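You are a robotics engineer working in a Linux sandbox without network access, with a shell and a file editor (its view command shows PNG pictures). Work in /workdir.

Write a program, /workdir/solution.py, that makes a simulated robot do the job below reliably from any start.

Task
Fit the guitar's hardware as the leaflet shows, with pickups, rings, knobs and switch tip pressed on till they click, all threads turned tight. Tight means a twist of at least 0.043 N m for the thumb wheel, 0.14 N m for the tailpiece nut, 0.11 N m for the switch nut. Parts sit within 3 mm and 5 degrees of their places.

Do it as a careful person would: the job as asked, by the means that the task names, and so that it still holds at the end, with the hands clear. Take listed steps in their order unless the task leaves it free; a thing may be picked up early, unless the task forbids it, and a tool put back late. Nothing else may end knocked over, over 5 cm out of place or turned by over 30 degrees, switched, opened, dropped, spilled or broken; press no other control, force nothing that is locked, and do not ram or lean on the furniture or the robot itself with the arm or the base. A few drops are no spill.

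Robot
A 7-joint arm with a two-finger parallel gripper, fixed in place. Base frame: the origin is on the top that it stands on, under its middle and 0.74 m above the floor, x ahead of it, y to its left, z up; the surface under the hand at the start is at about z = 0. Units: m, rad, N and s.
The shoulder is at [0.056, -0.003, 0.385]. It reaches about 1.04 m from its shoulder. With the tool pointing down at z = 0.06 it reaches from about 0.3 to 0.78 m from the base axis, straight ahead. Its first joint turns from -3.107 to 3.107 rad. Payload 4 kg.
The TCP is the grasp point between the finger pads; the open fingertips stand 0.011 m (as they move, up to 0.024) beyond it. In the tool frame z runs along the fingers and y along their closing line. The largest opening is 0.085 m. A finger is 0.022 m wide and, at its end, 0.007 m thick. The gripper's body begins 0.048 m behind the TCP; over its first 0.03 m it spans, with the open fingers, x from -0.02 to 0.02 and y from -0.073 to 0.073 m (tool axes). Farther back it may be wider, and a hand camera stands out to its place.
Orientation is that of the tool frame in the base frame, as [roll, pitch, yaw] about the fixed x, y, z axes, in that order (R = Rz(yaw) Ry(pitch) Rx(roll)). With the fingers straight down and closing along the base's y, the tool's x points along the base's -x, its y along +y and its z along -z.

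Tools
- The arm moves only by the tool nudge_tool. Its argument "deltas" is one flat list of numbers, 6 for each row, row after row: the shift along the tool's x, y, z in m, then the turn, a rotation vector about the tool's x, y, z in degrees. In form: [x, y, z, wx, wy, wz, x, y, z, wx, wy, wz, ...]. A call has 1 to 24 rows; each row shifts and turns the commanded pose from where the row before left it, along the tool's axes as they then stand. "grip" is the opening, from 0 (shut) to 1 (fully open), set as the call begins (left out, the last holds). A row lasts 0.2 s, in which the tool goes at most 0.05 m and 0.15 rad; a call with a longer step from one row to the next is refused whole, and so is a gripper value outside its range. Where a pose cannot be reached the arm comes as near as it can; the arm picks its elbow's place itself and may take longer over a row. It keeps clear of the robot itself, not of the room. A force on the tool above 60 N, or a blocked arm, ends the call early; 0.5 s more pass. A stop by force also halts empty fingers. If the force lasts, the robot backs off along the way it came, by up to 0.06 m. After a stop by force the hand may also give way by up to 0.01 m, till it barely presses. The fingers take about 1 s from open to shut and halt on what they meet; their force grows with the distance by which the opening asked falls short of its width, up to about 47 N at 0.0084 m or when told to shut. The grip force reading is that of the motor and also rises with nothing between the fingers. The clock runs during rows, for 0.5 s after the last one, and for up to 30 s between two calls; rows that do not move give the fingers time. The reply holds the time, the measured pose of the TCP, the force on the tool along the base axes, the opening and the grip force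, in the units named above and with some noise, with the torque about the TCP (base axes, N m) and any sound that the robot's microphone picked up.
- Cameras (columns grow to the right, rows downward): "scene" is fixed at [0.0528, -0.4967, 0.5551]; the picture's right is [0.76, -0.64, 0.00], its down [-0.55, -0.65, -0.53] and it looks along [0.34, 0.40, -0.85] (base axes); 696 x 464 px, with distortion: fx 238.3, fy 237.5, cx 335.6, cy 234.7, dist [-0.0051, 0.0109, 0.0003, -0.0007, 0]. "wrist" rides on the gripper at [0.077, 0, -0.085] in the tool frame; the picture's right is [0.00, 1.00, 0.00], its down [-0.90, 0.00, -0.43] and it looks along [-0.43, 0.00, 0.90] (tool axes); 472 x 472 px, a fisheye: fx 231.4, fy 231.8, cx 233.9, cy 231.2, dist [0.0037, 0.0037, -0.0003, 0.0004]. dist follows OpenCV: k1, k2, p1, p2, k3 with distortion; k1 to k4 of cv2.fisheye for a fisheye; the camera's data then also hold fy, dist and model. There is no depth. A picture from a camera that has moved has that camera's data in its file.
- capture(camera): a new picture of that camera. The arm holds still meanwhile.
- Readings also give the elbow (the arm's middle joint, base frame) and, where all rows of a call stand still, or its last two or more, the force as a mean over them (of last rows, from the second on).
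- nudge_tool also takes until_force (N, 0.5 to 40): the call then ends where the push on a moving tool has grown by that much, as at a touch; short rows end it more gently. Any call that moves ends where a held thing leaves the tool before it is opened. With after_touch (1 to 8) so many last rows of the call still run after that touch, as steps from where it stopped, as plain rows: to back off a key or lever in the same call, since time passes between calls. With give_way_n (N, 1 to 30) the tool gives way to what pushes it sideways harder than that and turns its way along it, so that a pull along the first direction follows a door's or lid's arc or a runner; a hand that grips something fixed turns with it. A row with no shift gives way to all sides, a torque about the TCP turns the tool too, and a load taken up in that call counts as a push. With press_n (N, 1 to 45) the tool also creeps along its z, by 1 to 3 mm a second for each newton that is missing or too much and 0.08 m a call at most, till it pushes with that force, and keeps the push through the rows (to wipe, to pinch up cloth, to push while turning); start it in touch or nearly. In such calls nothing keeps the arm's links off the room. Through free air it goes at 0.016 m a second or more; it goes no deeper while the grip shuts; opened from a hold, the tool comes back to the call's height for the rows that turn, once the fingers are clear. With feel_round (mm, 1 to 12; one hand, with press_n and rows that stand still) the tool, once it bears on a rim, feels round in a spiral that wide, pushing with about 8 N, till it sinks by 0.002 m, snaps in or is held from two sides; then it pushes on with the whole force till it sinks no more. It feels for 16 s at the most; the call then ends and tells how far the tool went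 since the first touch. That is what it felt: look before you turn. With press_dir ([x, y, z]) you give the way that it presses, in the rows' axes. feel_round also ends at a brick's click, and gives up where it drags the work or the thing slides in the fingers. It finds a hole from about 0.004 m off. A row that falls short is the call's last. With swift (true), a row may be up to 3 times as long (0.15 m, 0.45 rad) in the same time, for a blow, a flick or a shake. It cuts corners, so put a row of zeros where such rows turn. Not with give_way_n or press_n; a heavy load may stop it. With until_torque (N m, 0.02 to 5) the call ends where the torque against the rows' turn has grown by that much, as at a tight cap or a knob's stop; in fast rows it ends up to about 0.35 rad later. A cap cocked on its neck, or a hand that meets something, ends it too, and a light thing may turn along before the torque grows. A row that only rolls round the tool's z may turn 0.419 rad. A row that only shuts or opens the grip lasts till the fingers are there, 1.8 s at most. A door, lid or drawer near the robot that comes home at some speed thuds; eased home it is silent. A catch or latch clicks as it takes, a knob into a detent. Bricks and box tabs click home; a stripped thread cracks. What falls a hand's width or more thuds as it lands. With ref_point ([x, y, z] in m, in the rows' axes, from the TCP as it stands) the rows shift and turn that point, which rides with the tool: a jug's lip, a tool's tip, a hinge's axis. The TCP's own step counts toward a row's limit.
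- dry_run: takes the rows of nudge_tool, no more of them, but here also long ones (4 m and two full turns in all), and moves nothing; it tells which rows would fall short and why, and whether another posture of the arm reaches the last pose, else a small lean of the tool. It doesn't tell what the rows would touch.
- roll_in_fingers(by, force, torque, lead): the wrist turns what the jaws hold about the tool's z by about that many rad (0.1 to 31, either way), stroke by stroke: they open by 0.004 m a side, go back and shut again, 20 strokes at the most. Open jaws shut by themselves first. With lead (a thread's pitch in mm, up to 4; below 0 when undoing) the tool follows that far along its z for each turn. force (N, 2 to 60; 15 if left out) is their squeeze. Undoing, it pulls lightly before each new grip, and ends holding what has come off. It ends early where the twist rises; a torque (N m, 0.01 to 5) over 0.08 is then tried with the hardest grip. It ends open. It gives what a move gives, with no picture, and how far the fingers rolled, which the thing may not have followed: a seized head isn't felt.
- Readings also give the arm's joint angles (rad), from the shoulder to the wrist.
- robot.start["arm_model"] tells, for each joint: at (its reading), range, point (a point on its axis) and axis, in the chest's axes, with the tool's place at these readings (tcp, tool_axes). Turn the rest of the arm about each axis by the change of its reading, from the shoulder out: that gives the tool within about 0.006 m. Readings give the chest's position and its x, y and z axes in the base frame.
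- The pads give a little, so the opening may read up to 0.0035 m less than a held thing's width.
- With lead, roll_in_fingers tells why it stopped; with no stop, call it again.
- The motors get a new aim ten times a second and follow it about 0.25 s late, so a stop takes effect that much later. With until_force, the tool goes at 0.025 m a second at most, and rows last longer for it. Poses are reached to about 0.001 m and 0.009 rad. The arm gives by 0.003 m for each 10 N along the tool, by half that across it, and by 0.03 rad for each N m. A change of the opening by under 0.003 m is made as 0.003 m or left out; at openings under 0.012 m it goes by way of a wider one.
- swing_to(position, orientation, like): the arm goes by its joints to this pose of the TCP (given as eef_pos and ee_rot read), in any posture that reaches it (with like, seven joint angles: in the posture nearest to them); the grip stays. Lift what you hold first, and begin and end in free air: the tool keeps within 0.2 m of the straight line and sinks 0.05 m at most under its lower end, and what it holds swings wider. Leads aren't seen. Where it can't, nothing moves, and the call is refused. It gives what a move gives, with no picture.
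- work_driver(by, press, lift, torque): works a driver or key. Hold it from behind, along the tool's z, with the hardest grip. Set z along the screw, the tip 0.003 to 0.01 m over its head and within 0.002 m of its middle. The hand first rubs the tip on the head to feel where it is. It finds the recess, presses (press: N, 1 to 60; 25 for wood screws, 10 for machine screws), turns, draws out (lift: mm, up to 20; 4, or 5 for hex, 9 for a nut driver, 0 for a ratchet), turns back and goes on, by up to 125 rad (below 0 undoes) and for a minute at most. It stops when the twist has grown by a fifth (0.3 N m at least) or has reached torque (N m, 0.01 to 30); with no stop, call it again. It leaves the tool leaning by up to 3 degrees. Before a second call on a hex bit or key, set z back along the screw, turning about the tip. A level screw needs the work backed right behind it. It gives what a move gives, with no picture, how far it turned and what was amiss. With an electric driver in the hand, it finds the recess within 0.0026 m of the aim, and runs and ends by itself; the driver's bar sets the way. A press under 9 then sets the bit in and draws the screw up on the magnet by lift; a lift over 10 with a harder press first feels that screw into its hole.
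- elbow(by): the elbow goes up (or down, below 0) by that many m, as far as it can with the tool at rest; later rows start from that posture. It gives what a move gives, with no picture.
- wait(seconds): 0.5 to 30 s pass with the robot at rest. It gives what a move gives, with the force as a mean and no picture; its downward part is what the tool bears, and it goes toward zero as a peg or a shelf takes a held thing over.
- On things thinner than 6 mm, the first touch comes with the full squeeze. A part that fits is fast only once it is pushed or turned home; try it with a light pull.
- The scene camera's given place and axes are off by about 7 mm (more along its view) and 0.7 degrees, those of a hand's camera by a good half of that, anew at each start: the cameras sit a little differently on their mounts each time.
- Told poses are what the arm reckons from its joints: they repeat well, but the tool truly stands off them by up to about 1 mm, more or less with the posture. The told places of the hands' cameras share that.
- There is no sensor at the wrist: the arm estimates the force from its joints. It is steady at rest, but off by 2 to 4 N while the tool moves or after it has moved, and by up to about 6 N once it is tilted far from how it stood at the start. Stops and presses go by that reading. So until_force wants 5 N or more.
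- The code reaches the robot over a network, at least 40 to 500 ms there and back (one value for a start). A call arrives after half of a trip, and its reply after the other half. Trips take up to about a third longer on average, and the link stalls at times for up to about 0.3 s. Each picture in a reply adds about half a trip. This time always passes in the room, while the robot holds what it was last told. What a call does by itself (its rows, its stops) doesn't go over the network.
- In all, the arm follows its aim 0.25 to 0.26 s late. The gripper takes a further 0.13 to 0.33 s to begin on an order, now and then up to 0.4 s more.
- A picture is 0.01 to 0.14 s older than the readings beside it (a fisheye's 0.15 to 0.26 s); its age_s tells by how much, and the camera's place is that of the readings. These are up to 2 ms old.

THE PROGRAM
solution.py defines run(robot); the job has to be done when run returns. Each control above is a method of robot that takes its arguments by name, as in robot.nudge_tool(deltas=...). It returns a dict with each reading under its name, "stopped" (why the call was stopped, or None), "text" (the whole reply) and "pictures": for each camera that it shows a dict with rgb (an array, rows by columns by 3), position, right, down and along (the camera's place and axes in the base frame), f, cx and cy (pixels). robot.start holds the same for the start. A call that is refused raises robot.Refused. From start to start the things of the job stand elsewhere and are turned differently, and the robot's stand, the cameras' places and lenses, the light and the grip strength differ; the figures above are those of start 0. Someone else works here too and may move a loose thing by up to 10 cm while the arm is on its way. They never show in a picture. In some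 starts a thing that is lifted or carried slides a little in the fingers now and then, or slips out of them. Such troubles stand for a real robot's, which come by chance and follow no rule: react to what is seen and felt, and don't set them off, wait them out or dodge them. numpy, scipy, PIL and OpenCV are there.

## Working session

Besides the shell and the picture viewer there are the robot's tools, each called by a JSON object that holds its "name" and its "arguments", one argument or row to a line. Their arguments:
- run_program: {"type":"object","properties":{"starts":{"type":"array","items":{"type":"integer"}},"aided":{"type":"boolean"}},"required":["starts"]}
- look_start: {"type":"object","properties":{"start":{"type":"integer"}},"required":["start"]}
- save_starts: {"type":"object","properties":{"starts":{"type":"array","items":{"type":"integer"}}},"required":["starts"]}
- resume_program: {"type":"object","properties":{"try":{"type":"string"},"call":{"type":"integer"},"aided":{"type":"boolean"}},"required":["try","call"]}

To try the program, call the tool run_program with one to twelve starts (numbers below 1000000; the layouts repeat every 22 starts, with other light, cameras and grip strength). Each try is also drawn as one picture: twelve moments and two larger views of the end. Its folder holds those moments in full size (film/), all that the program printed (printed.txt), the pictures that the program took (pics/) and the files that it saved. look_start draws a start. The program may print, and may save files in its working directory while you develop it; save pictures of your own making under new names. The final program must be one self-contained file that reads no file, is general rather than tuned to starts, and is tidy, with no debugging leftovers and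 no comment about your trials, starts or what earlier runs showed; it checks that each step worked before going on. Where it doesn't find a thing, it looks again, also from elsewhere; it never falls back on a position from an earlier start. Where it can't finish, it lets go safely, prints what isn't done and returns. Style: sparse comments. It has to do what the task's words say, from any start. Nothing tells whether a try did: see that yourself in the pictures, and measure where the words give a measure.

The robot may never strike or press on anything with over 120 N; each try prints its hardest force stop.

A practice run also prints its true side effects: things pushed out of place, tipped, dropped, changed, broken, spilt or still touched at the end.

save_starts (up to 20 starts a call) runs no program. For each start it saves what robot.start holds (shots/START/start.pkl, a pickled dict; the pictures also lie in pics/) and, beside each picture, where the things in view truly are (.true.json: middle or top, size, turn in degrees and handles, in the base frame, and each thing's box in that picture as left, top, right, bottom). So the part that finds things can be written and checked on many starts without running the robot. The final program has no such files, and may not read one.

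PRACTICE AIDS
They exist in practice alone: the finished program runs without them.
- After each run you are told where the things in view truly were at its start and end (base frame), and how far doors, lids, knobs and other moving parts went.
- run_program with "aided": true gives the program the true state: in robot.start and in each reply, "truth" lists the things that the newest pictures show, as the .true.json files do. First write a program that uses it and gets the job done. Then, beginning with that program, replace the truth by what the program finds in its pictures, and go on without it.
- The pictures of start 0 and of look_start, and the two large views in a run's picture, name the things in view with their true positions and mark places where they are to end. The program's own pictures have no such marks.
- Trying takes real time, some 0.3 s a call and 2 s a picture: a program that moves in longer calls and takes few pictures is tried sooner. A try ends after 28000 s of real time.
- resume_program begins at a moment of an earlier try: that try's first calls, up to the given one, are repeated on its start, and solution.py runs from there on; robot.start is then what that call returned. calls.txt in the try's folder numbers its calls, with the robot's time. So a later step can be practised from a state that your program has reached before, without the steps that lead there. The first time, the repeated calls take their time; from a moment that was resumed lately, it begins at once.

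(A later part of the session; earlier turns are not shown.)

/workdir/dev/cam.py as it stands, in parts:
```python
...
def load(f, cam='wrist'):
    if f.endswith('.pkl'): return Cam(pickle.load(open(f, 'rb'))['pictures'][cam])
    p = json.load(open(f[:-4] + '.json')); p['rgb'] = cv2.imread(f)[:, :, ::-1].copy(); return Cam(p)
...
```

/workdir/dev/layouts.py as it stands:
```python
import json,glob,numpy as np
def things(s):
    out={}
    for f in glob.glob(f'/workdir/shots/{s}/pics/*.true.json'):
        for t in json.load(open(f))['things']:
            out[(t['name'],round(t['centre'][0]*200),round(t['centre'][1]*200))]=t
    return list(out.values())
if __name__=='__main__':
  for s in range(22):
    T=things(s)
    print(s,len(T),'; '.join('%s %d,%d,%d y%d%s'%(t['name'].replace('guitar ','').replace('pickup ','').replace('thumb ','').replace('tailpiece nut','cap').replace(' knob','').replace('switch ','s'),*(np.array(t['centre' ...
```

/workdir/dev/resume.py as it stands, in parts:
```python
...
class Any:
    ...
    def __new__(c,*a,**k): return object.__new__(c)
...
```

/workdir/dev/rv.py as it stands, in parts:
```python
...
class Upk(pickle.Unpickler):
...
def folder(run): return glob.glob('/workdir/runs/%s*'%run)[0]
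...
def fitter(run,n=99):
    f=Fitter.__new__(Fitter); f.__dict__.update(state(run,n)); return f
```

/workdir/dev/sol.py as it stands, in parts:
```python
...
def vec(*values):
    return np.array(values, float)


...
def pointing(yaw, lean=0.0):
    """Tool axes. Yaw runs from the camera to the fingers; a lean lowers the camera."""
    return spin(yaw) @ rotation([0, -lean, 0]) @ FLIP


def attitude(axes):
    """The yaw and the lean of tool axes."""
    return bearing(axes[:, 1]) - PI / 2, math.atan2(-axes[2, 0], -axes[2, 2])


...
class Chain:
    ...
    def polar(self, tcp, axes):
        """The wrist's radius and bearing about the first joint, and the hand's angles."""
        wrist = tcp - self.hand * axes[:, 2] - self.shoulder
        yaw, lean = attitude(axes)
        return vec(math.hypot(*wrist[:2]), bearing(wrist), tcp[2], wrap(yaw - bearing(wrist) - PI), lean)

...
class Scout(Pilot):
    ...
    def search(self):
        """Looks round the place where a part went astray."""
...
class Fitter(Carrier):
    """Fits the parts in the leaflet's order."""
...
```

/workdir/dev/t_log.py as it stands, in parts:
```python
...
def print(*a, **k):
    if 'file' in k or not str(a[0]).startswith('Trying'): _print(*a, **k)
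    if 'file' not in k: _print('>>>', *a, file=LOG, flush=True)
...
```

```bash
cd /workdir; cat src/h_pilot.py src/i_scout.py; cat dev/t_log.py dev/t_drop.py dev/build.py dev/resume.py
```

```text
CARRY = 125.0


def both_ways(*values):
    return [0.0] + [sign * value for value in values for sign in (1, -1)]


class Pilot(Arm):
    """Chooses poses and ways that keep the hand clear of the room."""

    def __init__(self, robot):
        super().__init__(robot)
        self.room, self.load, self.shunned = Room(self.chain.shoulder), None, []

    def inward(self, point):
        return bearing(self.chain.shoulder - point)

    def effort(self, tcp, axes):
        """How awkward a pose is, with the way up from it."""
        _, _, _, roll, lean = self.chain.polar(tcp, axes)
        near, far = sorted(self.chain.span(at_height(tcp, z), axes) for z in (tcp[2], max(tcp[2], CARRY)))
        if near < 252 or far > 705 or abs(roll) > 2.85:
            return math.inf
        failures = sum(apart(tcp, place) < 15 and angle_between(axes, turn) < 0.2 for place, turn in self.shunned)
        return 5 * abs(lean) + 0.15 * roll ** 2 + max(0, 262 - near, far - 690) / 20 + 1.5 * failures

    def easiest(self, poses, opening, solids, least=1.5):
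        """The cost of the easiest pose that is in reach and clear, and that pose or None."""
        best = math.inf, None
        for effort, pose in sorted(((self.effort(*pose), pose) for pose in poses), key=first):
            if effort >= best[0]:
                break
            room = clearance(solids, *pose, opening)
            cost = effort + (max(0, 10 - room) / 5) ** 2
            if room >= least and cost < best[0] and all(
                    self.chain.posture(at_height(pose[0], z), pose[1]) is not None
                    for z in {pose[0][2], max(pose[0][2], CARRY)}):
                best = cost, pose
        return best

    def route(self, tcp, axes):
        """Poses with their postures that lead from over the hand to over a goal."""
        solids = self.room.solids()
        for height, split in product((CARRY, 160, 230, 310), (1, 3)):
            start, end = (self.chain.polar(at_height(place, max(place[2], height)), turn)
                           for place, turn in (self.aim, (tcp, axes)))
            legs = split * (1 + int(np.abs(end - start)[[1, 3]].max() / 1.7))
            poses = [self.chain.from_polar(*state) for state in np.linspace(start, end, legs + 1)]
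            postures = [self.chain.posture(*pose) for pose in poses]
            if poses[0][0][2] < self.aim[0][2] + 10 or postures[0] is None:
                postures[0] = self.joints
            if any(posture is None for posture in postures):
                continue
            way = [joints for a, b in zip(postures, postures[1:]) for joints in np.linspace(a, b, 4 + 20 // split)]
            if all(clearance(solids, *self.chain.forward(joints)[:2], self.opening, self.load) > 5
                   for joints in way[1:]):
                return poses, postures
        raise Refusal("there is no clear way")

    def travel(self, tcp, axes):
        """Goes up, across and gently down. A pose that it does not get to is shunned from then on."""
        self.shunned.append((tcp, axes))
        poses, postures = self.route(tcp, axes)
        if poses[0][0][2] > self.aim[0][2] + 2:
            self.move(poses[0][0], step=20)
        for pose, posture in zip(poses[1:], postures[1:]):
            self.swing(*pose, posture)
        if tcp[2] < self.aim[0][2] - 1 and not self.move(tcp, step=10, until_force=12):
            raise Trouble("something is in the hand's way")
        self.shunned.pop()

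    def look_from(self, eye, target, yaws=None):
        """A view of the target with the camera at the eye, or None if there is none to be had."""
        poses = []
        for yaw, lean in product(yaws or self.inward(eye) + vec(*both_ways(0.5, 1, 1.5, 2, 2.5)),
                                 both_ways(0.12, 0.25, 0.4, 0.55)):
            axes = pointing(yaw, lean)
            x, y, z = axes.T @ (target - eye)
            if -0.25 < math.atan2(-x, z) < 0.33 and abs(y) < 0.9 * z:
                poses.append((eye - axes @ CAMERA, axes))
        _, pose = self.easiest([pose for pose in poses if pose[0][2] > 58], self.opening, self.room.solids(), 9)
        if pose is None:
            return None
        try:
            self.travel(*pose)
        except Refusal:
            return None
        return self.look()

    def look_round(self, target, count, distances, slopes):
        """Views of the target from several sides."""
        solids, views = self.room.screens(), []
        eyes = [(i + j, target + distance * (math.sin(slope) * heading(side) + math.cos(slope) * UP))
                for (i, distance), (j, slope) in product(enumerate(distances), enumerate(slopes))
                for side in self.inward(target) + PI / 2 + np.arange(12) * PI / 6]
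        eyes = [(rank + 100 * hidden(solids, eye, target[None])[0], eye) for rank, eye in eyes]

        def cost(option):
            return option[0] + sum(4 * max(0, math.cos(bearing(option[1] - target) - bearing(view.place - target)) + 0.5)
                                   for view in views)

        while eyes and len(views) < count:
            eyes.sort(key=cost)
            views += filter(None, [self.look_from(eyes.pop(0)[1], target)])
        return views
# The part of the table round the guitar that is searched, in the table's frame.
AREA = (-400, 300), (-600, 560)


class Scout(Pilot):
    """Finds the guitar and the parts."""

    astray = None  # a part that is not where it was thought to be

    def find_guitar(self):
        views = []
        for azimuths in ((-0.7, 0, 0.7), (1.2, 0.35, -0.35, -1.2)):
            for azimuth in azimuths:
                self.travel(at_height(self.chain.shoulder + 250 * heading(azimuth), 380), pointing(azimuth + PI))
                views.append(self.look())
            gains = white_balance(views)
            self.gains = self.gains * gains
            for view in views:
                view.rgb *= gains
            pose = spot_guitar(views)
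            if pose is not None:
                return pose, views
        raise Trouble("the guitar was not found")

    def calibrate(self):
        """Finds the guitar, and from its cavities how the camera sits on the hand."""
        pose, views = self.find_guitar()
        room = self.room
        guitar = room.guitar = Guitar(pose)
        room.frame = pose
        room.walls = [prism(room.place(0, AREA[1][0] - 530), pose[2], (3000, 1000), 2000)]
        room.stand_ups = [prism(room.place(172 + 500, 0), pose[2], (1000, 3000), 2000, run=STAND_UP[0] / STAND_UP[2])]
        close = []
        for turn, x, y in ((PI, 80, 48), (PI / 2, 40, 25), (0.5, -15, 60), (-PI / 2, 40, 95)):
            for z in (300, 205):
                close += filter(None, [self.look_from(guitar.place(x, y, z), guitar.place(x, y),
                                                      [pose[2] + turn + extra for extra in both_ways(0.3, 0.6)])])
        if len(close) < 4 or guitar.fit(close, self.mount, (16, 8, 4, 2)) < 0.5:
            raise Trouble("the guitar's cavities were not seen well")
        for view in views:
            view.remount(self.mount)
        guitar.trace_edge(close + views)
        room.frame = guitar.pose

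    def register(self):
        """Measures the guitar's pose anew."""
        guitar = self.room.guitar
        self.grip(85)
        for least in (0.65, 0.5):
            views = list(filter(None, (self.look_from(guitar.place(x, y, 290), guitar.place(x, y))
                                       for x, y in ((50, 10), (0, 110), (50, 210)))))
            if guitar.fit(views, reaches=(25, 12, 5, 2)) > least:
                return
            guitar.pose = self.find_guitar()[0]
        raise Trouble("the guitar's edges were not seen well")

    def check_guitar(self, job):
        """Makes sure that the job's place is where it is thought to be."""
        guitar = self.room.guitar
        pose, place = guitar.pose, guitar.place(job.x, job.y)
        self.grip(85)
        view = self.look_from(guitar.place(45, 90, 300), guitar.place(45, 90))
        if view and guitar.fit([view], reaches=(5, 2)) > 0.5 and apart(guitar.place(job.x, job.y), place) < 1.3:
            guitar.pose = pose
        else:
            self.register()

    def survey(self, shift=0.0, missing=None):
        """Looks over the whole area, and under the neck, and notes what lies there."""
        self.grip(85)
        room, place, rows = self.room, self.room.place, np.arange(-520 + shift, 520, 165)
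        shots = [((x - shift / 2, y, 310), (x, y, 0))
                 for x, way in ((125, -1), (-85, 1), (-280, -1)) for y in rows[::way]]
        shots += [((x, y + shift / 2, 170), (0, y, 0)) for x, y in ((-150, -400), (-150, -200), (130, -200), (130, -400))]
        views = list(filter(None, (self.look_from(place(*eye), place(*target)) for eye, target in shots)))
        if not views:
            raise Trouble("the table could not be looked over")
        stand_ups = find_stand_ups(views, room.frame)
        if len(stand_ups) == 2:
            room.stand_ups = stand_ups
        if room.rail is None:
            room.rail = next((rail for rail in best_first(find_parts(views, room, [RAIL], AREA)) if rail.score > 0.25), None)
        kinds = dict.fromkeys(BLACK_PICKUP if job.kind is SILVER_PICKUP else job.kind
                              for job in JOBS if job not in room.fitted)
        room.doubts = []
        self.note(replace(part, tumbled=part.kind is missing) for part in find_parts(views, room, kinds, AREA))
        if missing:
            self.note(replace(part, tumbled=True) for part in find_stray(views, room, missing, AREA, True))

    def search(self):
        """Looks round the place where a part went astray."""
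        self.grip(85)
        room, lost = self.room, self.astray
        target = at_height(lost.centre, room.supports(lost.centre)[-1] + 15)
        views = self.look_round(target, 4, (270, 330, 400), (0.3, 0.5, 0.15))
        box = [(middle - 140, middle + 140) for middle in unplaced(room.frame, target)[:2]]
        self.note(replace(part, tumbled=lost.tumbled or apart(part.centre, target) < 15)
                  for part in find_stray(views, room, lost.kind, box, lost.tumbled))
        self.astray = None

    def note(self, found):
        """Keeps the parts that are sure, and as many likely ones as are still wanted."""
        room = self.room
        wanted = [job.kind for job in JOBS if job not in room.fitted]
        found = [part for part in found if part.score > 0.17 and gaps(part.centre[None], np.array(room.stand_ups)).min() > 0
                 and not any(part.kind is doubt.kind and clash(part, doubt) for doubt in room.doubts)]
        parts, room.loose = distinct(best_first(found + room.loose)), []
        for part in parts:
            known = sum(other.kind is part.kind for other in room.loose)
            if known < wanted.count(part.kind) or (part.score > 0.4 and part.bottom < 30):
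                room.loose.append(part)

    def inspect(self, guess):
        """Measures a part from close by. Returns it, or None if it is not there."""
        self.grip(85)
        room = self.room
        views = self.look_round(guess.centre, 3 + guess.tumbled, (175, 215, 270), (0.33, 0.55, 0.8))
        part = measure(guess, views, room)
        room.loose.remove(guess)
        if part and part.kind is guess.kind:
            part.score = 1.0
            room.loose = distinct([part] + room.loose)
            return part
        room.doubts.append(guess)
        self.note(filter(None, [part]))
        self.astray = guess
        return None
import pickle, io, time, traceback
np.set_printoptions(suppress=True, linewidth=200, precision=1)
NAMES={'guitar bridge':BRIDGE,'guitar tailpiece':TAILPIECE,'switch plate':PLATE,'guitar pickup':SILVER_PICKUP,'pickup ring':RING,'thumb wheel':WHEEL,'tailpiece nut':CAP,'volume knob':GOLD_KNOB,'tone knob':BLACK_KNOB,'switch nut':SWITCH_NUT,'switch tip':TIP}
STD = ('time', 'eef_pos', 'ee_rot', 'contact_force', 'torque', 'opening', 'finger_force', 'joint angles', 'elbow', 'joints allow', 'chest', 'mean force')
CONST = list(LOOKS) + JOBS + [Part, Room, Guitar, Chain, Grasp]
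STATE = None; FIX = 0; FIRST = 0; LAST = 99; ONLY = None
class Pk(pickle._Pickler):
    def persistent_id(s, o): return next((str(i) for i, c in enumerate(CONST) if c is o), None)
class Upk(pickle.Unpickler):
    def persistent_load(s, i): return CONST[int(i)]
class Spy:
    def __init__(s, robot): s.r = robot; s.start = robot.start; s.Refused = robot.Refused; s.n = 0; s.truth = []; s.trace = open('trace.txt', 'w'); s.pics = []; s.t = 0
    def __getattr__(s, k):
        def f(**kw):
            s.n += 1
            who = '>'.join({fr.name: 0 for fr in traceback.extract_stack()[:-1] if fr.name not in ('_run_module_as_main', '_run_code', 'call', 'send', 'run', '<module>', 'work', 'insist', 'wrapped', '<genexpr>', 'f', 'fit')})[-60:]
            d = {a: b for a, b in kw.items() if a not in ('deltas', 'like', 'orientation', 'position', 'ref_point', 'press_dir')}
            try: rep = getattr(s.r, k)(**kw)
            except s.Refused as e:
                s.n -= 1; print(s.n, who, k, 'REFUSED', e, file=s.trace, flush=True); raise
            if k == 'capture':
                s.truth = rep.get('truth', []); print(s.n, 'capture', len(s.pics), file=s.trace); s.pics.append(s.n)
            else:
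                s.t = rep['time']
                att = np.degrees(attitude(Rotation.from_euler('xyz', rep['ee_rot']).as_matrix()))
                print(s.n, '%.0f' % s.t, who, k[:5], len(kw.get('deltas', ())) // 6, d or '', np.array(rep['eef_pos']) * 1000, att, 'F', np.array(rep['contact_force']), 'w %.1f %.0fN' % (rep['opening'] * 1000, rep['finger_force']),
                      [l[:110] for l in rep['text'].split('\n') if not l.startswith(STD)] or '', file=s.trace, flush=True)
            return rep
        return f
class Done(Exception): pass
LOG = open('log.txt', 'w'); _print = print
def print(*a, **k):
    if 'file' in k or not str(a[0]).startswith('Trying'): _print(*a, **k)
    if 'file' not in k: _print('>>>', *a, file=LOG, flush=True)
class Dev(Fitter):
    def __init__(s, robot):
        if STATE:
            s.shunned = []; s.__dict__.update(Upk(io.BytesIO(bytes.fromhex(STATE))).load()); s.robot = robot; robot.n = s.n + FIX; s.read(robot.start)
        else: super().__init__(robot)
        s.shots = []
    def say(s, *a): print('[%d %.0fs]' % (s.robot.n, s.robot.t), *a, file=LOG, flush=True)
    def err(s, part):
        T = [t for t in s.robot.truth if t['name'] in NAMES and NAMES[t['name']].size == part.kind.size]
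        t = min(T, key=lambda t: apart(np.array(t['centre']) * 1000, part.centre), default=None)
        if t is None or apart(np.array(t['centre']) * 1000, part.centre) > 120: return ''
        return 'err %s dyaw %.0f tilt %s' % (part.centre - np.array(t['centre']) * 1000, 0 if part.kind.round else np.degrees(wrap(bearing(part.axes[:, 0]) - np.radians(t['yaw']), PI)), t['tilt'])
    def desc(s, p): return '%s %.2f %s t%.0f%s' % (p.kind.name, p.score, unplaced(s.room.frame, p.centre).round(), np.degrees(p.tilt), '*' * int(p.tumbled))
    def look(s):
        v = super().look(); s.shots.append((s.robot.n, v.told, v.focal, v.centre, v.bend, v.opening, s.robot.truth))
        return v
    def dump(s, name):
        s.n = s.robot.n; f = io.BytesIO(); Pk(f).dump({k: v for k, v in s.__dict__.items() if k not in ('robot', 'shots')}); open(name, 'wb').write(f.getvalue())
        pickle.dump(s.shots, open('shots.pkl', 'wb'))
    def calibrate(s):
        super().calibrate(); s.say('guitar', s.room.guitar.pose * [1, 1, 57.3], 'mount', s.mount, 'gains', s.gains * 10)
    def register(s):
        super().register(); s.say('register', (s.room.guitar.pose - s.room.frame) * [1, 1, 57.3])
    def push_neck(s, turn):
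        s.say('turn by %.1f' % np.degrees(turn)); super().push_neck(turn)
    def noted(s, what, t, n):
        r = s.room
        s.say('noted', len(s.shots) - n, what, '%.0fs' % (time.process_time() - t), 'rail', bool(r.rail), len(r.stand_ups), len(r.loose), 'lack', [k.name for k in {j.kind for j in JOBS} if sum(p.kind is k for p in r.loose) < sum(j.kind is k and j not in r.fitted for j in JOBS)], 'weak', [s.desc(p) for p in r.loose if p.score < .33])
    def survey(s, *a):
        t, n = time.process_time(), len(s.shots); super().survey(*a); s.noted('survey', t, n)
    def search(s):
        t, n, p = time.process_time(), len(s.shots), s.astray; s.dump('search%04d.pkl' % s.robot.n); super().search(); s.noted('search ' + s.desc(p), t, n)
    def inspect(s, guess):
        p = super().inspect(guess); s.say('inspect', s.desc(guess), '->', p and s.desc(p), p and s.err(p)); return p
    def pick(s, part, take):
        s.say('pick', np.degrees(attitude(take.pose[1])), 'w %.0f %.0f' % (take.grasp.width, take.opening), take.shift if take.shift.any() else ''); super().pick(part, take)
    def put_down(s, job=None):
        super().put_down(job); s.say('put down', s.desc(s.room.loose[-1]), np.degrees(attitude(s.axes)))
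    def put_on(s, job):
        super().put_on(job); s.say('put on', np.degrees(attitude(s.axes)))
    def touch(s, job, height):
        h = super().touch(job, height); s.say('touch', h and round(h, 1), 'home', job.kind.home, np.degrees(attitude(s.axes)), 'clicked' if s.clicked else ''); return h
    def call(s, name, *a, **k):
        super().call(name, *a, **k)
        if name == 'roll_in_fingers': s.say('roll', 'twist' in s.text)
    def fit(s, job):
        i = JOBS.index(job)
        if i > LAST: raise Done
        if not os.path.exists('state%02d.pkl' % i): s.dump('state%02d.pkl' % i); s.say('JOB', i, job.kind.name)
        super().fit(job)
    def work(s):
        if not STATE:
            s.insist(s.calibrate); s.insist(s.survey)
        for i, job in enumerate(JOBS):
            if job not in s.room.fitted and (ONLY is None or i in ONLY):
                s.insist(s.fit, job); s.insist(s.turn_guitar, 0)
import os, resource
def run(robot):
    f = Dev(Spy(robot))
    try:
        for step in (f.work, lambda: f.insist(f.withdraw)):
            try: step()
            except Trouble as e: print('Stopped:', e)
            except Done: pass
    except Exception: print(traceback.format_exc()[-1500:])
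    f.dump('state99.pkl')
    print('Not done:', [j.kind.name for j in JOBS if j not in f.room.fitted], 'cpu %.0f' % time.process_time(), 'MB', resource.getrusage(0).ru_maxrss // 1000)
P_DROP = 1.0
class Dev(Dev):
    fell = ()
    def truth_of(s, kind):
        return [(unplaced(s.room.frame, np.array(t['centre']) * 1000).round().astype(int).tolist(), t['tilt']) for t in s.robot.truth if NAMES.get(t['name']) and NAMES[t['name']].size == kind.size]
    def search(s):
        kind = s.astray.kind; known = list(s.room.loose); super().search()
        s.say('   found', [s.desc(p) for p in s.room.loose if p not in known], 'truth', s.truth_of(kind))
    def put_on(s, job):
        rng = np.random.default_rng([JOBS.index(job), int(abs(s.mount[0]) * 1000)])
        _, pose = s.seating(job, s.grasp)
        if job not in s.fell and pose is not None and rng.random() < P_DROP:
            s.fell += (job,); u = rng.random(); tcp, axes = pose; zero = tcp[2] - job.kind.engaged
            s.placed, s.clicked = s.held, False
            grip = min(1, (s.grasp.width + 8) / 85); v = np.zeros(3)
            if u < .15:
                s.move(at_height(s.aim[0], rng.uniform(s.aim[0][2], 125)), step=20); v = 10 * UP
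            elif u < .6:
                poses, _ = s.route(at_height(tcp, zero + 42), axes); a, b = s.chain.polar(*poses[0]), s.chain.polar(*poses[-1]); w = rng.uniform(.1, .9)
                mid = s.chain.from_polar(*(a + w * (b - a))); v = s.chain.from_polar(*(a + (w + .05) * (b - a)))[0] - mid[0]
                v *= min(25, np.linalg.norm(v) * 20 * (1 - w) / 3) / np.linalg.norm(v); s.travel(*mid)
            else:
                s.travel(at_height(tcp + [*rng.normal(size=2) * .7, 0], rng.uniform(zero + (30 if job.kind is PLATE else job.kind.catch + 3), 125)), axes)
            s.say('DROP u %.2f at' % u, unplaced(s.room.frame, s.tcp).round())
            s.send([[*(s.axes.T @ v / 1000), 0, 0, 0]] * 3, grip=grip)
        super().put_on(job)
    def candidates(s, kind, passed):
        s.surveys = 0; return super().candidates(kind, passed)
    def survey(s, *a):
        s.surveys = getattr(s, 'surveys', 0) + 1
        if s.surveys > 1: raise Impasse('dev: one survey only')
        super().survey(*a)
    def work(s):
        if not STATE:
            s.insist(s.calibrate); s.insist(s.survey)
        for i, job in enumerate(JOBS):
            if job not in s.room.fitted and (ONLY is None or i in ONLY):
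                try: s.insist(s.fit, job)
                except Impasse as e:
                    print('FAILED', i, job.kind.name, e); s.dump('fail%02d.pkl' % i); s.insist(s.free_hand); s.placed = s.astray = None; s.room.fitted.append(job)
                s.insist(s.turn_guitar, 0)
import sys,glob
src='\n\n'.join(open(f).read().rstrip('\n')+'\n' for f in sorted(glob.glob('/workdir/src/*.py')))
for t in sys.argv[1:]: src+='\n\n'+open('/workdir/dev/'+t).read()
open('/workdir/solution.py','w').write(src)
open('/workdir/dev/sol.py','w').write('\n\n'.join(open(f).read().rstrip('\n')+'\n' for f in sorted(glob.glob('/workdir/src/*.py'))))
"""python dev/resume.py RUN JOB [LAST] [ONLY,..] -> builds solution.py that resumes there"""
import os,sys,glob,pickle,subprocess,io
run=glob.glob('/workdir/runs/%s*'%sys.argv[1])[0]; job=int(sys.argv[2])
b=open('%s/state%02d.pkl'%(run,job),'rb').read()
class Any:
    def __init__(s,*a,**k): pass
    def __new__(c,*a,**k): return object.__new__(c)
class U(pickle.Unpickler):
    def persistent_load(s,i): return Any
n=U(io.BytesIO(b)).load()['n']
open('/workdir/dev/t_opt.py','w').write('LAST=%s\nONLY=%s\nSTATE=%r\n'%(sys.argv[3] if len(sys.argv)>3 else 99,'[%s]'%sys.argv[4] if len(sys.argv)>4 else None,b.hex()))
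subprocess.run(['python','/workdir/dev/build.py','t_log.py','t_opt.py',*os.environ.get('TAILS','').split()])
print('try',run.split('/')[-1],'call',n)
```

```bash
cd /workdir; cat dev/fails.py dev/rv.py dev/ed.py dev/reg_see.py dev/reg_plan.py; ls runs | tr '\n' ' '; grep -h "REFUSED" runs/030*/trace.txt | cut -c1-330 | sed 's/^[0-9]* //' | sort | uniq -c | sort -rn | head -20
```

```text
import sys,re,glob
d=glob.glob('/workdir/runs/%s'%sys.argv[1])[0]; jobs=[int(x) for x in sys.argv[2].split(',')]; N=int(sys.argv[3]) if len(sys.argv)>3 else 16
seg={};cur=None
for l in open(d+'/log.txt'):
    m=re.search(r'JOB (\d+)',l)
    if m: cur=int(m.group(1))
    l=re.sub(r' \d+s\]',']',l.rstrip()); l=re.sub(r' \d+s rail True 2 \d+','',l); l=re.sub(r'\s+',' ',l).replace("weak []","").replace('Trying again: ','').replace('. ',' ').replace('.]',']')
    l=re.sub(r'weak \[.*\]','',l); l=re.sub(r'inspect .*? -> ','inspect -> ',l); l=re.sub(r'noted 4 search.*','',l)
    if re.fullmatch(r'\[\d+\] *',l) or 'register' in l: continue
    l=re.sub(r'lack \[.*?\]','',l)
    seg.setdefault(cur,[]).append(l[:190])
for j in jobs:
    print('\n'.join(seg[j][:N])); 
    if len(seg[j])>N: print('   ... %d more; last: %s'%(len(seg[j])-N,seg[j][-1]))
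"""views of a logged run: views(run) -> {call: View}, state(run, n)"""
import sys,pickle,glob,json,io; sys.path.insert(0,'/workdir/dev')
from ds import *
import sol
CONST=list(LOOKS)+JOBS+[Part,Room,Guitar,Chain,Grasp]
class Upk(pickle.Unpickler):
    def persistent_load(s,i): return CONST[int(i)]
def folder(run): return glob.glob('/workdir/runs/%s*'%run)[0]
def state(run,n=99): return Upk(open('%s/state%02d.pkl'%(folder(run),n),'rb')).load()
def views(run,calls=None):
    st=state(run); d=folder(run); shots=pickle.load(open(d+'/shots.pkl','rb'))
    files=sorted((f for f in glob.glob(d+'/pics/*_wrist.png') if not f.endswith('/000_wrist.png')),key=lambda f:int(f.split('/')[-1].split('_')[0]))
    files=files[len(files)-len(shots):]; out={}
    for f,(n,told,focal,centre,bend,opening,truth) in zip(files,shots):
        if calls is not None and n not in calls: continue
        j=json.load(open(f[:-3]+'json')); j['rgb']=cv2.imread(f)[:,:,::-1]
        assert np.abs(np.array(j['position'])*1000-told[0]).max()<.01,(f,n)
        out[n]=View(j,opening,st['mount'],st['gains']); out[n].truth=truth
    return out
def fitter(run,n=99):
    f=Fitter.__new__(Fitter); f.__dict__.update(state(run,n)); return f
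def sub(f,a,b,n=1):
    f='/workdir/'+f; s=open(f).read(); assert s.count(a)>=1,(f,a); open(f,'w').write(s.replace(a,b,n))
def between(f,a,b,new):
    f='/workdir/'+f; s=open(f).read(); i=s.index(a); j=s.index(b,i) if b else len(s); open(f,'w').write(s[:i]+new+s[j:])
"""vision regression on logged runs: python reg_see.py MODE RUN..."""
import sys,time,re; sys.path.insert(0,'/workdir/dev')
from rv import *
KN={k.name:k for k in LOOKS}
def events(run,word):
    job=0
    for l in open(folder(run)+'/log.txt'):
        m=re.match(r'\[(\d+) \d+s\] (.*)',l)
        if not m: continue
        if m[2].startswith('JOB'): job=int(m[2].split()[1])
        if m[2].startswith(word): yield int(m[1]),job,m[2]
def err(p,V):
    T=[t for v in V for t in v.truth if t['name'] in NAMES and NAMES[t['name']].size==p.kind.size]
    t=min(T,key=lambda t:apart(np.array(t['centre'])*1000,p.centre),default=None)
    if t is None or apart(np.array(t['centre'])*1000,p.centre)>30: return None,None
    return p.centre-np.array(t['centre'])*1000,t['tilt']
def d(p,room): return '%s %.2f %s t%.0f'%(p.kind.name,p.score,unplaced(room.frame,p.centre).round(),np.degrees(p.tilt))
if __name__=='__main__':
 mode=sys.argv[1]
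 for run in sys.argv[2:]:
  shots=[s[0] for s in pickle.load(open(folder(run)+'/shots.pkl','rb'))]
  if mode in('measure','tumbled'):
    seen=set(); n=0; t0=time.time(); worst=0
    for call,job,l in events(run,'inspect'):
        m=re.match(r'inspect (.*?) [\d.]+ \[(.*?)\] up (\S+)',l); pos=vec(*map(float,m[2].split())); key=(m[1],*np.round(pos/15))
        if key in seen: continue
        seen.add(key); room=fitter(run,job).room; V=list(views(run,[c for c in shots if c<=call][-3:]).values())
        g=min((p for p in room.loose if p.kind.name==m[1]),key=lambda p:apart(p.centre,placed(room.frame,pos)),default=None)
        if g is None or apart(g.centre,placed(room.frame,pos))>5:
            T=[t for v in V for t in v.truth if t['name'] in NAMES and apart(np.array(t['centre'])*1000,placed(room.frame,pos))<8]
            if not T: continue
            g=Part(KN[m[1]],placed(room.frame,pos),spin(np.radians(T[0]['yaw'])))
        g.tumbled=mode=='tumbled'
        p=measure(g,V,room); n+=1
        e,tilt=err(p,V) if p else (None,None)
        bad=p is None or p.kind is not g.kind or (e is not None and (np.linalg.norm(e)>1.8 or abs(np.degrees(p.tilt)-tilt)>4)) or (e is None and p.kind is not TIP and not p.upright)
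        if bad or (tilt and p.kind is not TIP): print(run,call,'BAD' if bad else 'ok',g.kind.name,'->',p and d(p,room),e,tilt,flush=True)
    print(run,n,'measured %.0fs'%(time.time()-t0),flush=True)
  if mode=='survey':
    f=fitter(run,0); room=f.room; call=next(events(run,'noted'))[0]; n=int(next(events(run,'noted'))[2].split()[1]); V=list(views(run,[c for c in shots if c<=call][-n:]).values())
    room.loose=[]; t0=time.time()
    f.note(find_parts(V,room,dict.fromkeys(BLACK_PICKUP if j.kind is SILVER_PICKUP else j.kind for j in JOBS),AREA))
    print(run,'%.0fs'%(time.time()-t0),len(room.loose),'lack',[k.name for k in {j.kind for j in JOBS} if sum(p.kind is k for p in room.loose)<sum(j.kind is k for j in JOBS)],[ (d(p,room),*err(p,V)) for p in room.loose if p.score<.33 or (not p.upright and p.kind is not TIP) or (err(p,V)[0] is not None and np.linalg.norm(err(p,V)[0])>3)],flush=True)
"""planning-only regression over the layouts"""
import sys,time; sys.path.insert(0,'/workdir/dev')
from rv import *
from layouts import things
import sol
ref=fitter('026_start2',0).room
class R: 
    class Refused(Exception): pass
class Fake(Fitter):
    def __init__(s,n):
        r=R(); r.start=pickle.load(open(f'/workdir/shots/{n}/start.pkl','rb')); super().__init__(r); s.out=[]
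        T=things(n); room=s.room
        plate=[t for t in T if t['name']=='switch plate'][0]
        yaw=PI/4 if n==20 else 0.
        pose=vec(412,20,yaw) if n==20 else vec(303,round((plate['centre'][1]*1000+256-21)/50)*50+21,0)
        room.guitar=Guitar(pose); room.frame=pose
        room.walls=[prism(room.place(0,AREA[1][0]-530),pose[2],(3000,1000),2000)]
        room.stand_ups=[(*placed(pose,unplaced(ref.frame,vec(a[0],a[1],0)))[:2],a[2]+yaw,*a[3:]) for a in ref.stand_ups]
        room.rail=Part(RAIL,room.place(-135,-231,4),spin(yaw)); k=0
        for t in T:
            if t['name'] not in NAMES: continue
            p=true_part(t)
            if t['tilt']>5:
                off=unplaced(pose,p.centre); side=bearing(vec(off[0]+135,wrap(off[1]+206,50),0))+yaw
                p.axes=rotation(np.radians(t['tilt'])*heading(side+PI/2)) if p.kind is not TIP else spin(np.radians(t['yaw']))@rotation([0,PI/2,0])
            if p.kind is SILVER_PICKUP:
                if k: p.kind=BLACK_PICKUP
                k+=1
            room.loose.append(p)
    def go(s,tcp,axes):
        s.tcp,s.axes=np.array(tcp),axes; s.aim=s.tcp,axes; q=s.chain.posture(tcp,axes)
        if q is not None: s.joints=q
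    def move(s,tcp,axes=None,**k): s.go(tcp,s.aim[1] if axes is None else axes); return True
    def swing(s,tcp,axes,j): s.go(tcp,axes)
    def settle(s,tcp,axes): s.go(tcp,axes)
    def lift(s,h): s.go(s.tcp+h*UP,s.axes)
    def grip(s,w): s.opening=max(w,s.want or 0); s.squeeze=30
    want=None
    def look(s): 
        v=R(); v.place=s.tcp+s.axes@CAMERA; return v
    def register(s): pass
    def check_guitar(s,job): assert s.look_from(s.room.guitar.place(45,90,300),s.room.guitar.place(45,90))
    def survey(s,*a): raise Impasse('survey')
    def inspect(s,g):
        s.grip(85); V=s.look_round(g.centre,3,(175,215,270),(0.33,0.55,0.8))
        n=sum(not hidden(s.room.screens(),v.place,g.centre[None])[0] for v in V)
        if n<3: s.out.append('views%d/%d'%(n,len(V)))
        return g
    def pick(s,part,take):
        sh=np.linalg.norm(take.shift); l=np.degrees(attitude(take.pose[1])[1])
        if sh or abs(l)>27 or apart(take.pose[0]+take.pose[1][:,2]*20,part.centre)>18 or take.grasp.width!=part.kind.size[0]: s.out.append('pick(l%.0f sh%.0f w%.0f)'%(l,sh,take.grasp.width))
        g=s.grip; s.grip=lambda w: setattr(s,'opening',max(w,take.grasp.width)); s.squeeze=30
        try: super().pick(part,take)
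        finally: del s.grip
    def put_down(s,job=None): super().put_down(job); s.out.append('down(%.0f)'%np.degrees(s.room.loose[-1].tilt))
    def push_neck(s,turn):
        if abs(s.room.guitar.pose[2]+turn-s.room.frame[2])>.02: s.out.append('turn%.0f'%np.degrees(s.room.guitar.pose[2]+turn-s.room.frame[2]))
        super().push_neck(turn)
    def fasten(s,job):
        s.touch(job,job.kind.catch); s.lift(20)
        if job.kind.thread:
            s.reach_nut(job,(1.05,0,-1.05),(0,.18,.27,.36)); s.lift(30)
            for yaw in (0,.5,-.4,.9,.25,-.8): s.reach_nut(job,(yaw,yaw-.5),(0,.04,.1,.18,.27,.36)); s.lift(30)
if __name__=='__main__':
  for n in map(int,sys.argv[1:]):
    t=time.time(); f=Fake(n); res=[]
    for job in JOBS:
        f.out=[]
        if any(p.kind is job.kind for p in f.room.loose):
            try: f.fit(job); f.turn_guitar(0)
            except Trouble as e: f.out.append('FAIL '+str(e)); f.held=f.load=f.placed=None; f.lift(60)
        if job not in f.room.fitted: f.room.fitted.append(job)
        if f.out: res.append(job.kind.name+': '+' '.join(f.out))
    print(n,'%.0fs'%(time.time()-t),' | '.join(res),flush=True)
002_start1 004_start0 005_start1 006_start1 007_start1 008_start8 009_start1 010_start1 011_start1 012_start1 013_start1 014_start20 014_start5 015_start2 015_start20 015_start3 015_start8 016_start20 016_start8 017_start8 018_start8 019_start8 020_start8 021_start8 022_start1 023_start1 024_start1 025_start1 026_start0 026_start13 026_start19 026_start2 026_start20 026_start3 026_start4 026_start5 026_start7 026_start8 027_start7 028_start7 029_start7 030_start10 030_start11 030_start12 030_start14 030_start15 030_start16 030_start17 030_start18 030_start6 030_start9 031_start6 032_start6 033_start6 034_start6 035_start6 036_start6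 037_start6 038_start6 039_start6 040_start6 041_start15 041_start16 041_start6 041_start9 042_start1 042_start15 042_start16 042_start2 042_start3 042_start4 042_start6 042_start9      29 fetch>candidates>search>look_round>look_from>travel>swing swing_to REFUSED it found no way there; nothing moved
     20 fetch>inspect>look_round>look_from>travel>swing swing_to REFUSED it found no way there; nothing moved
     18 fetch>candidates>survey>look_from>travel>swing swing_to REFUSED it found no way there; nothing moved
     12 survey>look_from>travel>swing swing_to REFUSED it found no way there; nothing moved
      6 free_hand>put_down>travel>swing swing_to REFUSED it found no way there; nothing moved
      4 fetch>put_down>travel>swing swing_to REFUSED it found no way there; nothing moved
      2 fetch>pick>travel>swing swing_to REFUSED it found no way there; nothing moved
```

```bash
cd /workdir; grep -B1 "put_down>travel>swing swing_to REFUSED\|pick>travel>swing swing_to REFUSED" runs/030*/trace.txt | cut -c1-220 | grep -v '^--' | head -40; cat runs/030_start9/calls.txt | head -5; python dev/fails.py 030_start12 12 14
```

```text
runs/030_start10/trace.txt-2626 6273 fetch>put_down>travel>swing swing 0  [188.2 480.8 125.1] [-189.8  -16.9] F [0.9 1.  4.1] w 38.1 60N 
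runs/030_start10/trace.txt:2626 fetch>put_down>travel>swing swing_to REFUSED it found no way there; nothing moved
runs/030_start10/trace.txt-2752 6575 fetch>put_down>travel>swing swing 0  [ 20.  608.3 124.7] [-124.6  -17.4] F [-0.3 -0.3  0.4] w 70.1 60N 
runs/030_start10/trace.txt:2752 fetch>put_down>travel>swing swing_to REFUSED it found no way there; nothing moved
runs/030_start10/trace.txt-2825 6734 fetch>pick>travel>move nudge 1  [-27.4 399.8 124.9] [-43.8  -0. ] F [0.1 1.1 3.1] w 49.3 0N 
runs/030_start10/trace.txt:2825 fetch>pick>travel>swing swing_to REFUSED it found no way there; nothing moved
runs/030_start10/trace.txt-2854 6780 fetch>pick>travel>move nudge 1  [  8.1 376.5 125.2] [-81.9  -0.1] F [-0.4  1.   3.9] w 49.3 0N 
runs/030_start10/trace.txt:2854 fetch>pick>travel>swing swing_to REFUSED it found no way there; nothing moved
runs/030_start11/trace.txt-1279 2819 fetch>put_down>travel>swing swing 0  [101.3 548.1 125.4] [-117.3  -14.7] F [-0.7 -0.3 -1.2] w 70.0 41N 
runs/030_start11/trace.txt:1279 fetch>put_down>travel>swing swing_to REFUSED it found no way there; nothing moved
runs/030_start11/trace.txt-1280 2820 free_hand>lift nudge 5  [100.9 548.2 165.3] [-117.3  -14.6] F [-2.1  1.4 -0.8] w 70.0 40N 
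runs/030_start11/trace.txt:1280 free_hand>put_down>travel>swing swing_to REFUSED it found no way there; nothing moved
runs/030_start11/trace.txt-1281 2822 free_hand>lift nudge 5  [100.5 548.  204.9] [-117.3  -14.7] F [-0.5  0.4 -3. ] w 70.0 41N 
runs/030_start11/trace.txt:1281 free_hand>put_down>travel>swing swing_to REFUSED it found no way there; nothing moved
runs/030_start18/trace.txt-1902 4332 fetch>put_down>travel>swing swing 0  [212.6 522.1 124.6] [-157.3  -14.1] F [ 0.   0.9 -2.5] w 20.0 36N 
runs/030_start18/trace.txt:1902 fetch>put_down>travel>swing swing_to REFUSED it found no way there; nothing moved
runs/030_start18/trace.txt-1903 4334 free_hand>lift nudge 6  [212.1 522.2 165.5] [-157.3  -14. ] F [-0.7  2.1 -3.8] w 20.0 36N 
runs/030_start18/trace.txt:1903 free_hand>put_down>travel>swing swing_to REFUSED it found no way there; nothing moved
runs/030_start18/trace.txt-1904 4337 free_hand>lift nudge 5  [211.6 521.8 205.6] [-157.3  -14.1] F [-0.6  1.7 -3.4] w 20.0 37N 
runs/030_start18/trace.txt:1904 free_hand>put_down>travel>swing swing_to REFUSED it found no way there; nothing moved
runs/030_start18/trace.txt-1905 4339 free_hand>lift nudge 5  [211.8 522.  245.7] [-157.3  -14. ] F [-1.8  2.3 -3.7] w 20.0 36N 
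runs/030_start18/trace.txt:1905 free_hand>put_down>travel>swing swing_to REFUSED it found no way there; nothing moved
runs/030_start18/trace.txt-1906 4341 free_hand>lift nudge 5  [211.6 521.9 285.7] [-157.3  -14.1] F [-0.8  3.1 -3.4] w 20.0 36N 
runs/030_start18/trace.txt:1906 free_hand>put_down>travel>swing swing_to REFUSED it found no way there; nothing moved
1 4.0 s swing_to
2 8.3 s swing_to
3 9.4 s wait
4 9.5 s capture
5 12.0 s swing_to
[3010] JOB 12 switch tip
[3030] inspect -> switch tip 1.00 [-183 -395 6] t90 err [1.6 0.8 0 ] dyaw 0 tilt 90
[3030] pick [81.2 25.8] w 12 23
>>> there is no clear way
>>> there is no clear way
>>> there is no clear way
>>> there is no clear way
>>> there is no clear way
>>> there is no clear way
>>> there is no clear way
>>> there is no clear way
>>> there is no clear way
>>> there is no clear way
>>> FAILED 12 switch tip a step failed every time
   ... 3 more; last: [3059] put down switch tip 1.00 [-153 -410 10] t0 [-171.8 -48.7]
```

```bash
cd /workdir; python dev/build.py; sed -n '/^3030 /,/^3062 /p' runs/030_start12/trace.txt | cut -c1-170 | head -40; cat > tmp/r1.py <<'E'
import sys; sys.path.insert(0,'/workdir/dev')
from rv import *
f=Fitter.__new__(Fitter); f.__dict__.update(Upk(open(folder('030_start12')+'/fail12.pkl','rb')).load())
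print(f.room.frame, f.held, f.grasp, f.tcp, attitude(f.axes), len(f.shunned))
for t,a in f.shunned[-12:]: print(t, np.degrees(attitude(a)), f.chain.polar(t,a))
E
python tmp/r1.py
```

```text
3030 capture 425
3031 7744 fetch>pick>grip nudge 1 {'grip': 0.27058823529411763} [  70.8 -344.7   86.6] [-200.3   -0.2] F [-0.2  1.2 -0.9] w 22.9 0N 
3032 7746 fetch>pick>travel>move nudge 2  [  70.5 -344.2  125.2] [-200.3   -0.2] F [ 0.6  2.1 -2.8] w 22.9 0N 
3033 7751 fetch>pick>travel>swing swing 0  [ 122.1 -428.3  124.7] [81.1 25.9] F [-0.3  0.8 -2.1] w 22.9 0N 
3034 7755 fetch>pick>travel>move nudge 8 {'until_force': 12} [ 122.2 -427.5   45.3] [81.1 25.9] F [-1.9  1.5 -0.7] w 22.9 0N 
3035 7756 fetch>pick>settle>move nudge 3  [ 122.1 -427.2   45.1] [81.1 25.8] F [-2.   2.  -0.4] w 22.9 0N 
3036 7758 fetch>pick>settle>move nudge 3  [ 121.5 -428.9   45. ] [81.1 25.8] F [-1.6  2.  -0.6] w 22.9 0N 
3037 7759 fetch>pick>settle>move nudge 3  [ 122.2 -428.    45.3] [81.1 25.8] F [-2.1  1.3 -1.1] w 22.9 0N 
3038 7761 fetch>pick>lower>move nudge 6 {'until_force': 6} [ 122.4 -428.3   29.8] [81.1 25.9] F [-1.5  1.9 -0.9] w 22.9 0N 
3039 7763 fetch>pick>settle>move nudge 3  [ 122.3 -428.5   28. ] [81.6 25.8] F [-0.6  2.4 -1.5] w 22.9 0N 
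3040 7765 fetch>pick>grip nudge 1 {'grip': 0.03529411764705882} [ 122.3 -428.6   28. ] [81.6 25.8] F [-0.6  2.3 -1.3] w 11.5 34N 
3041 7767 fetch>pick>move nudge 6  [ 122.2 -428.5   59.9] [81.6 25.8] F [-0.9  0.9 -2.7] w 11.5 34N 
3042 7769 free_hand>lift nudge 6  [ 121.6 -428.5  100.2] [81.6 25.8] F [-1.8  2.9 -2. ] w 11.5 34N 
3043 7771 free_hand>lift nudge 5  [ 121.6 -428.8  140. ] [81.6 25.8] F [-1.8  1.  -2.2] w 11.5 35N 
3044 7773 free_hand>lift nudge 5  [ 122.3 -428.6  180. ] [81.7 25.8] F [-2.   0.2 -2.8] w 11.5 34N 
3045 7776 free_hand>lift nudge 5  [ 122.  -428.4  220.7] [81.7 25.8] F [-2.5 -1.  -2. ] w 11.5 34N 
3046 7778 free_hand>lift nudge 6  [ 122.  -428.5  260. ] [81.7 25.8] F [-1.5  0.1 -2.3] w 11.5 34N 
3047 7780 free_hand>lift nudge 5  [ 121.9 -428.4  300.4] [81.7 25.7] F [-1.6  1.1 -3.4] w 11.5 35N 
3048 7782 free_hand>lift nudge 5  [ 121.6 -428.2  340.5] [81.7 25.8] F [-0.6  0.3 -2.2] w 11.5 35N 
3049 7784 free_hand>lift nudge 5  [ 121.8 -427.9  380.3] [81.5 25.8] F [-0.3  1.4 -3.5] w 11.5 34N 
3050 7786 free_hand>lift nudge 5  [ 121.3 -427.6  420.4] [81.6 25.7] F [-1.   0.9 -3.1] w 11.5 35N 
3051 7788 free_hand>lift nudge 5  [ 122.1 -427.7  460.5] [81.5 25.7] F [-0.6  0.1 -2.9] w 11.5 34N 
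3052 7789 free_hand>lift nudge 5  [ 122.3 -427.8  461.3] [81.5 25.7] F [-0.4  0.7 -2. ] w 11.5 35N ['out of reach, approached as far as the arm can: row 1 (row 1: joint 6
3053 7791 free_hand>lift nudge 5  [ 122.1 -427.8  462.7] [81.5 25.8] F [ 0.   0.6 -2.1] w 11.5 34N ['out of reach, approached as far as the arm can: row 1 (row 1: joint 6
3054 7796 free_hand>put_down>travel>swing swing 0  [  40.5 -570.3  294.2] [-225.2  -11.4] F [-2.4  2.8 -2.9] w 11.5 35N 
3055 7802 free_hand>put_down>travel>swing swing 0  [ 135.8 -441.4  124.9] [-171.8  -48.7] F [-4.5  1.4 -1.7] w 11.5 34N 
3056 7806 free_hand>put_down>travel>move nudge 8 {'until_force': 12} [ 135.7 -442.2   49.6] [-171.9  -48.7] F [-2.   0.6 -0.5] w 11.5 34N 
3057 7809 free_hand>put_down>lower>move nudge 13 {'until_force': 6} [ 135.5 -442.3   25.1] [-171.8  -48.8] F [-2.3  1.1  1.8] w 11.5 34N 
3058 7811 free_hand>put_down>release>grip nudge 1 {'grip': 0.25882352941176473} [ 135.2 -443.    24.8] [-171.9  -48.9] F [-1.9 -0.3  1.6] w 21.6 0N 
3059 7812 free_hand>put_down>release>lift nudge 5  [ 135.6 -441.6   58.7] [-171.8  -48.7] F [-2.2  0.6 -1. ] w 22.0 0N 
3060 7814 free_hand>grip nudge 1 {'grip': 0.35294117647058826} [ 135.6 -441.6   58.4] [-171.8  -48.8] F [-2.2  0.5 -1.3] w 30.1 0N 
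3061 7816 free_hand>lift nudge 6  [ 135.5 -441.6   98.4] [-171.8  -48.8] F [-2.9  0.8 -2.9] w 30.1 0N 
3062 7818 check_guitar>grip nudge 1 {'grip': 1.0} [ 135.5 -441.6   98.8] [-171.8  -48.8] F [-2.9  0.8 -1.6] w 85.1 0N 
[303.6  -28.46   0.01] Part(kind=Kind(name='switch tip', size=(12, 12, 19), hold=4, catch=27.5, rest=19, home=18, straddle=0.0, thread=0.0, twist=0.0, squeeze=9.0, two_faced=False), centre=array([ 122.59, -424.21,    6.  ]), axes=array([[-0.  ,  0.99, -0.15],
       [-0.  , -0.15, -0.99],
       [-1.  ,  0.  ,  0.  ]]), score=1.0, tumbled=False) Grasp(offset=array([ 5.83, -0.  , 21.75]), turn=array([[ 0.43, -0.  ,  0.9 ],
       [-0.  , -1.  , -0.  ],
       [ 0.9 , -0.  , -0.43]]), width=12) [ 121.3 -427.6  420.4] (1.4241488664064392, 0.44800251959848325) 15
[ 53.82 328.24 225.  ] [-20.21  -0.  ] [328.28   1.59 225.     1.2   -0.  ]
[-72.7 300.2 225. ] [-134.8   -0. ] [328.28   1.99 225.    -1.2   -0.  ]
[  56.28 -499.43   49.73] [  1.3 -48.7] [544.48  -1.14  49.73  -1.98  -0.85]
[ -43.52 -495.46   49.73] [-193.6  -48.7] [550.48  -2.21  49.73   1.98  -0.85]
[  16.06 -497.49   49.73] [-186.82  -48.7 ] [544.48  -2.1   49.73   1.98  -0.85]
[ 135.97 -481.79   49.73] [-172.75  -48.7 ] [534.1   -1.87  49.73   1.99  -0.85]
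[  96.04 -520.2    49.73] [-177.9  -48.7] [564.07  -1.93  49.73   1.96  -0.85]
[ -63.32 -494.81   49.73] [-195.81  -48.7 ] [553.86  -2.25  49.73   1.97  -0.85]
[  -3.73 -516.87   49.73] [-188.89  -48.7 ] [563.52  -2.12  49.73   1.96  -0.85]
[  76.02 -519.53   49.73] [-180.09  -48.7 ] [562.59  -1.97  49.73   1.96  -0.85]
[ -23.89 -503.01   49.73] [ -7.7 -48.7] [553.86  -1.3   49.73  -1.97  -0.85]
[  55.93 -498.88   49.73] [-182.23  -48.7 ] [544.    -2.02  49.73   1.98  -0.85]
```

```bash
cd /workdir; cat > tmp/r2.py <<'E'
import sys,re; sys.path.insert(0,'/workdir/dev')
from rv import *
ok=[];bad=[]
for d in glob.glob('/workdir/runs/030*'):
    f=fitter(d.split('/')[-1]); 
    bad+=[f.chain.polar(*p) for p in f.shunned]
    for l in open(d+'/trace.txt'):
        m=re.search(r'swing swing 0 +\[(.*?)\] \[(.*?)\]',l)
        if m: ok.append(f.chain.polar(vec(*map(float,m[1].split())),pointing(*np.radians(vec(*map(float,m[2].split()))))))
ok=np.array(ok);bad=np.array(bad)
for a in np.arange(-2.6,2.6,.1):
    o=((ok[:,1]>=a)&(ok[:,1]<a+.1)).sum(); b=((bad[:,1]>=a)&(bad[:,1]<a+.1)).sum()
    if abs(a)>1.15: print('%.1f'%a,o,b,end=' | ')
E
python tmp/r2.py
```

```text
-2.6 0 0 | -2.5 0 0 | -2.4 9 0 | -2.3 2 2 | -2.2 6 2 | -2.1 14 2 | -2.0 23 2 | -1.9 58 5 | -1.8 126 5 | -1.7 105 0 | -1.6 105 0 | -1.5 87 0 | -1.4 210 1 | -1.3 325 4 | -1.2 255 2 | 1.2 147 1 | 1.3 47 2 | 1.4 63 7 | 1.5 51 6 | 1.6 42 24 | 1.7 23 10 | 1.8 15 18 | 1.9 6 14 | 2.0 0 8 | 2.1 0 1 | 2.2 0 1 | 2.3 0 0 | 2.4 0 1 | 2.5 0 0 | 
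```

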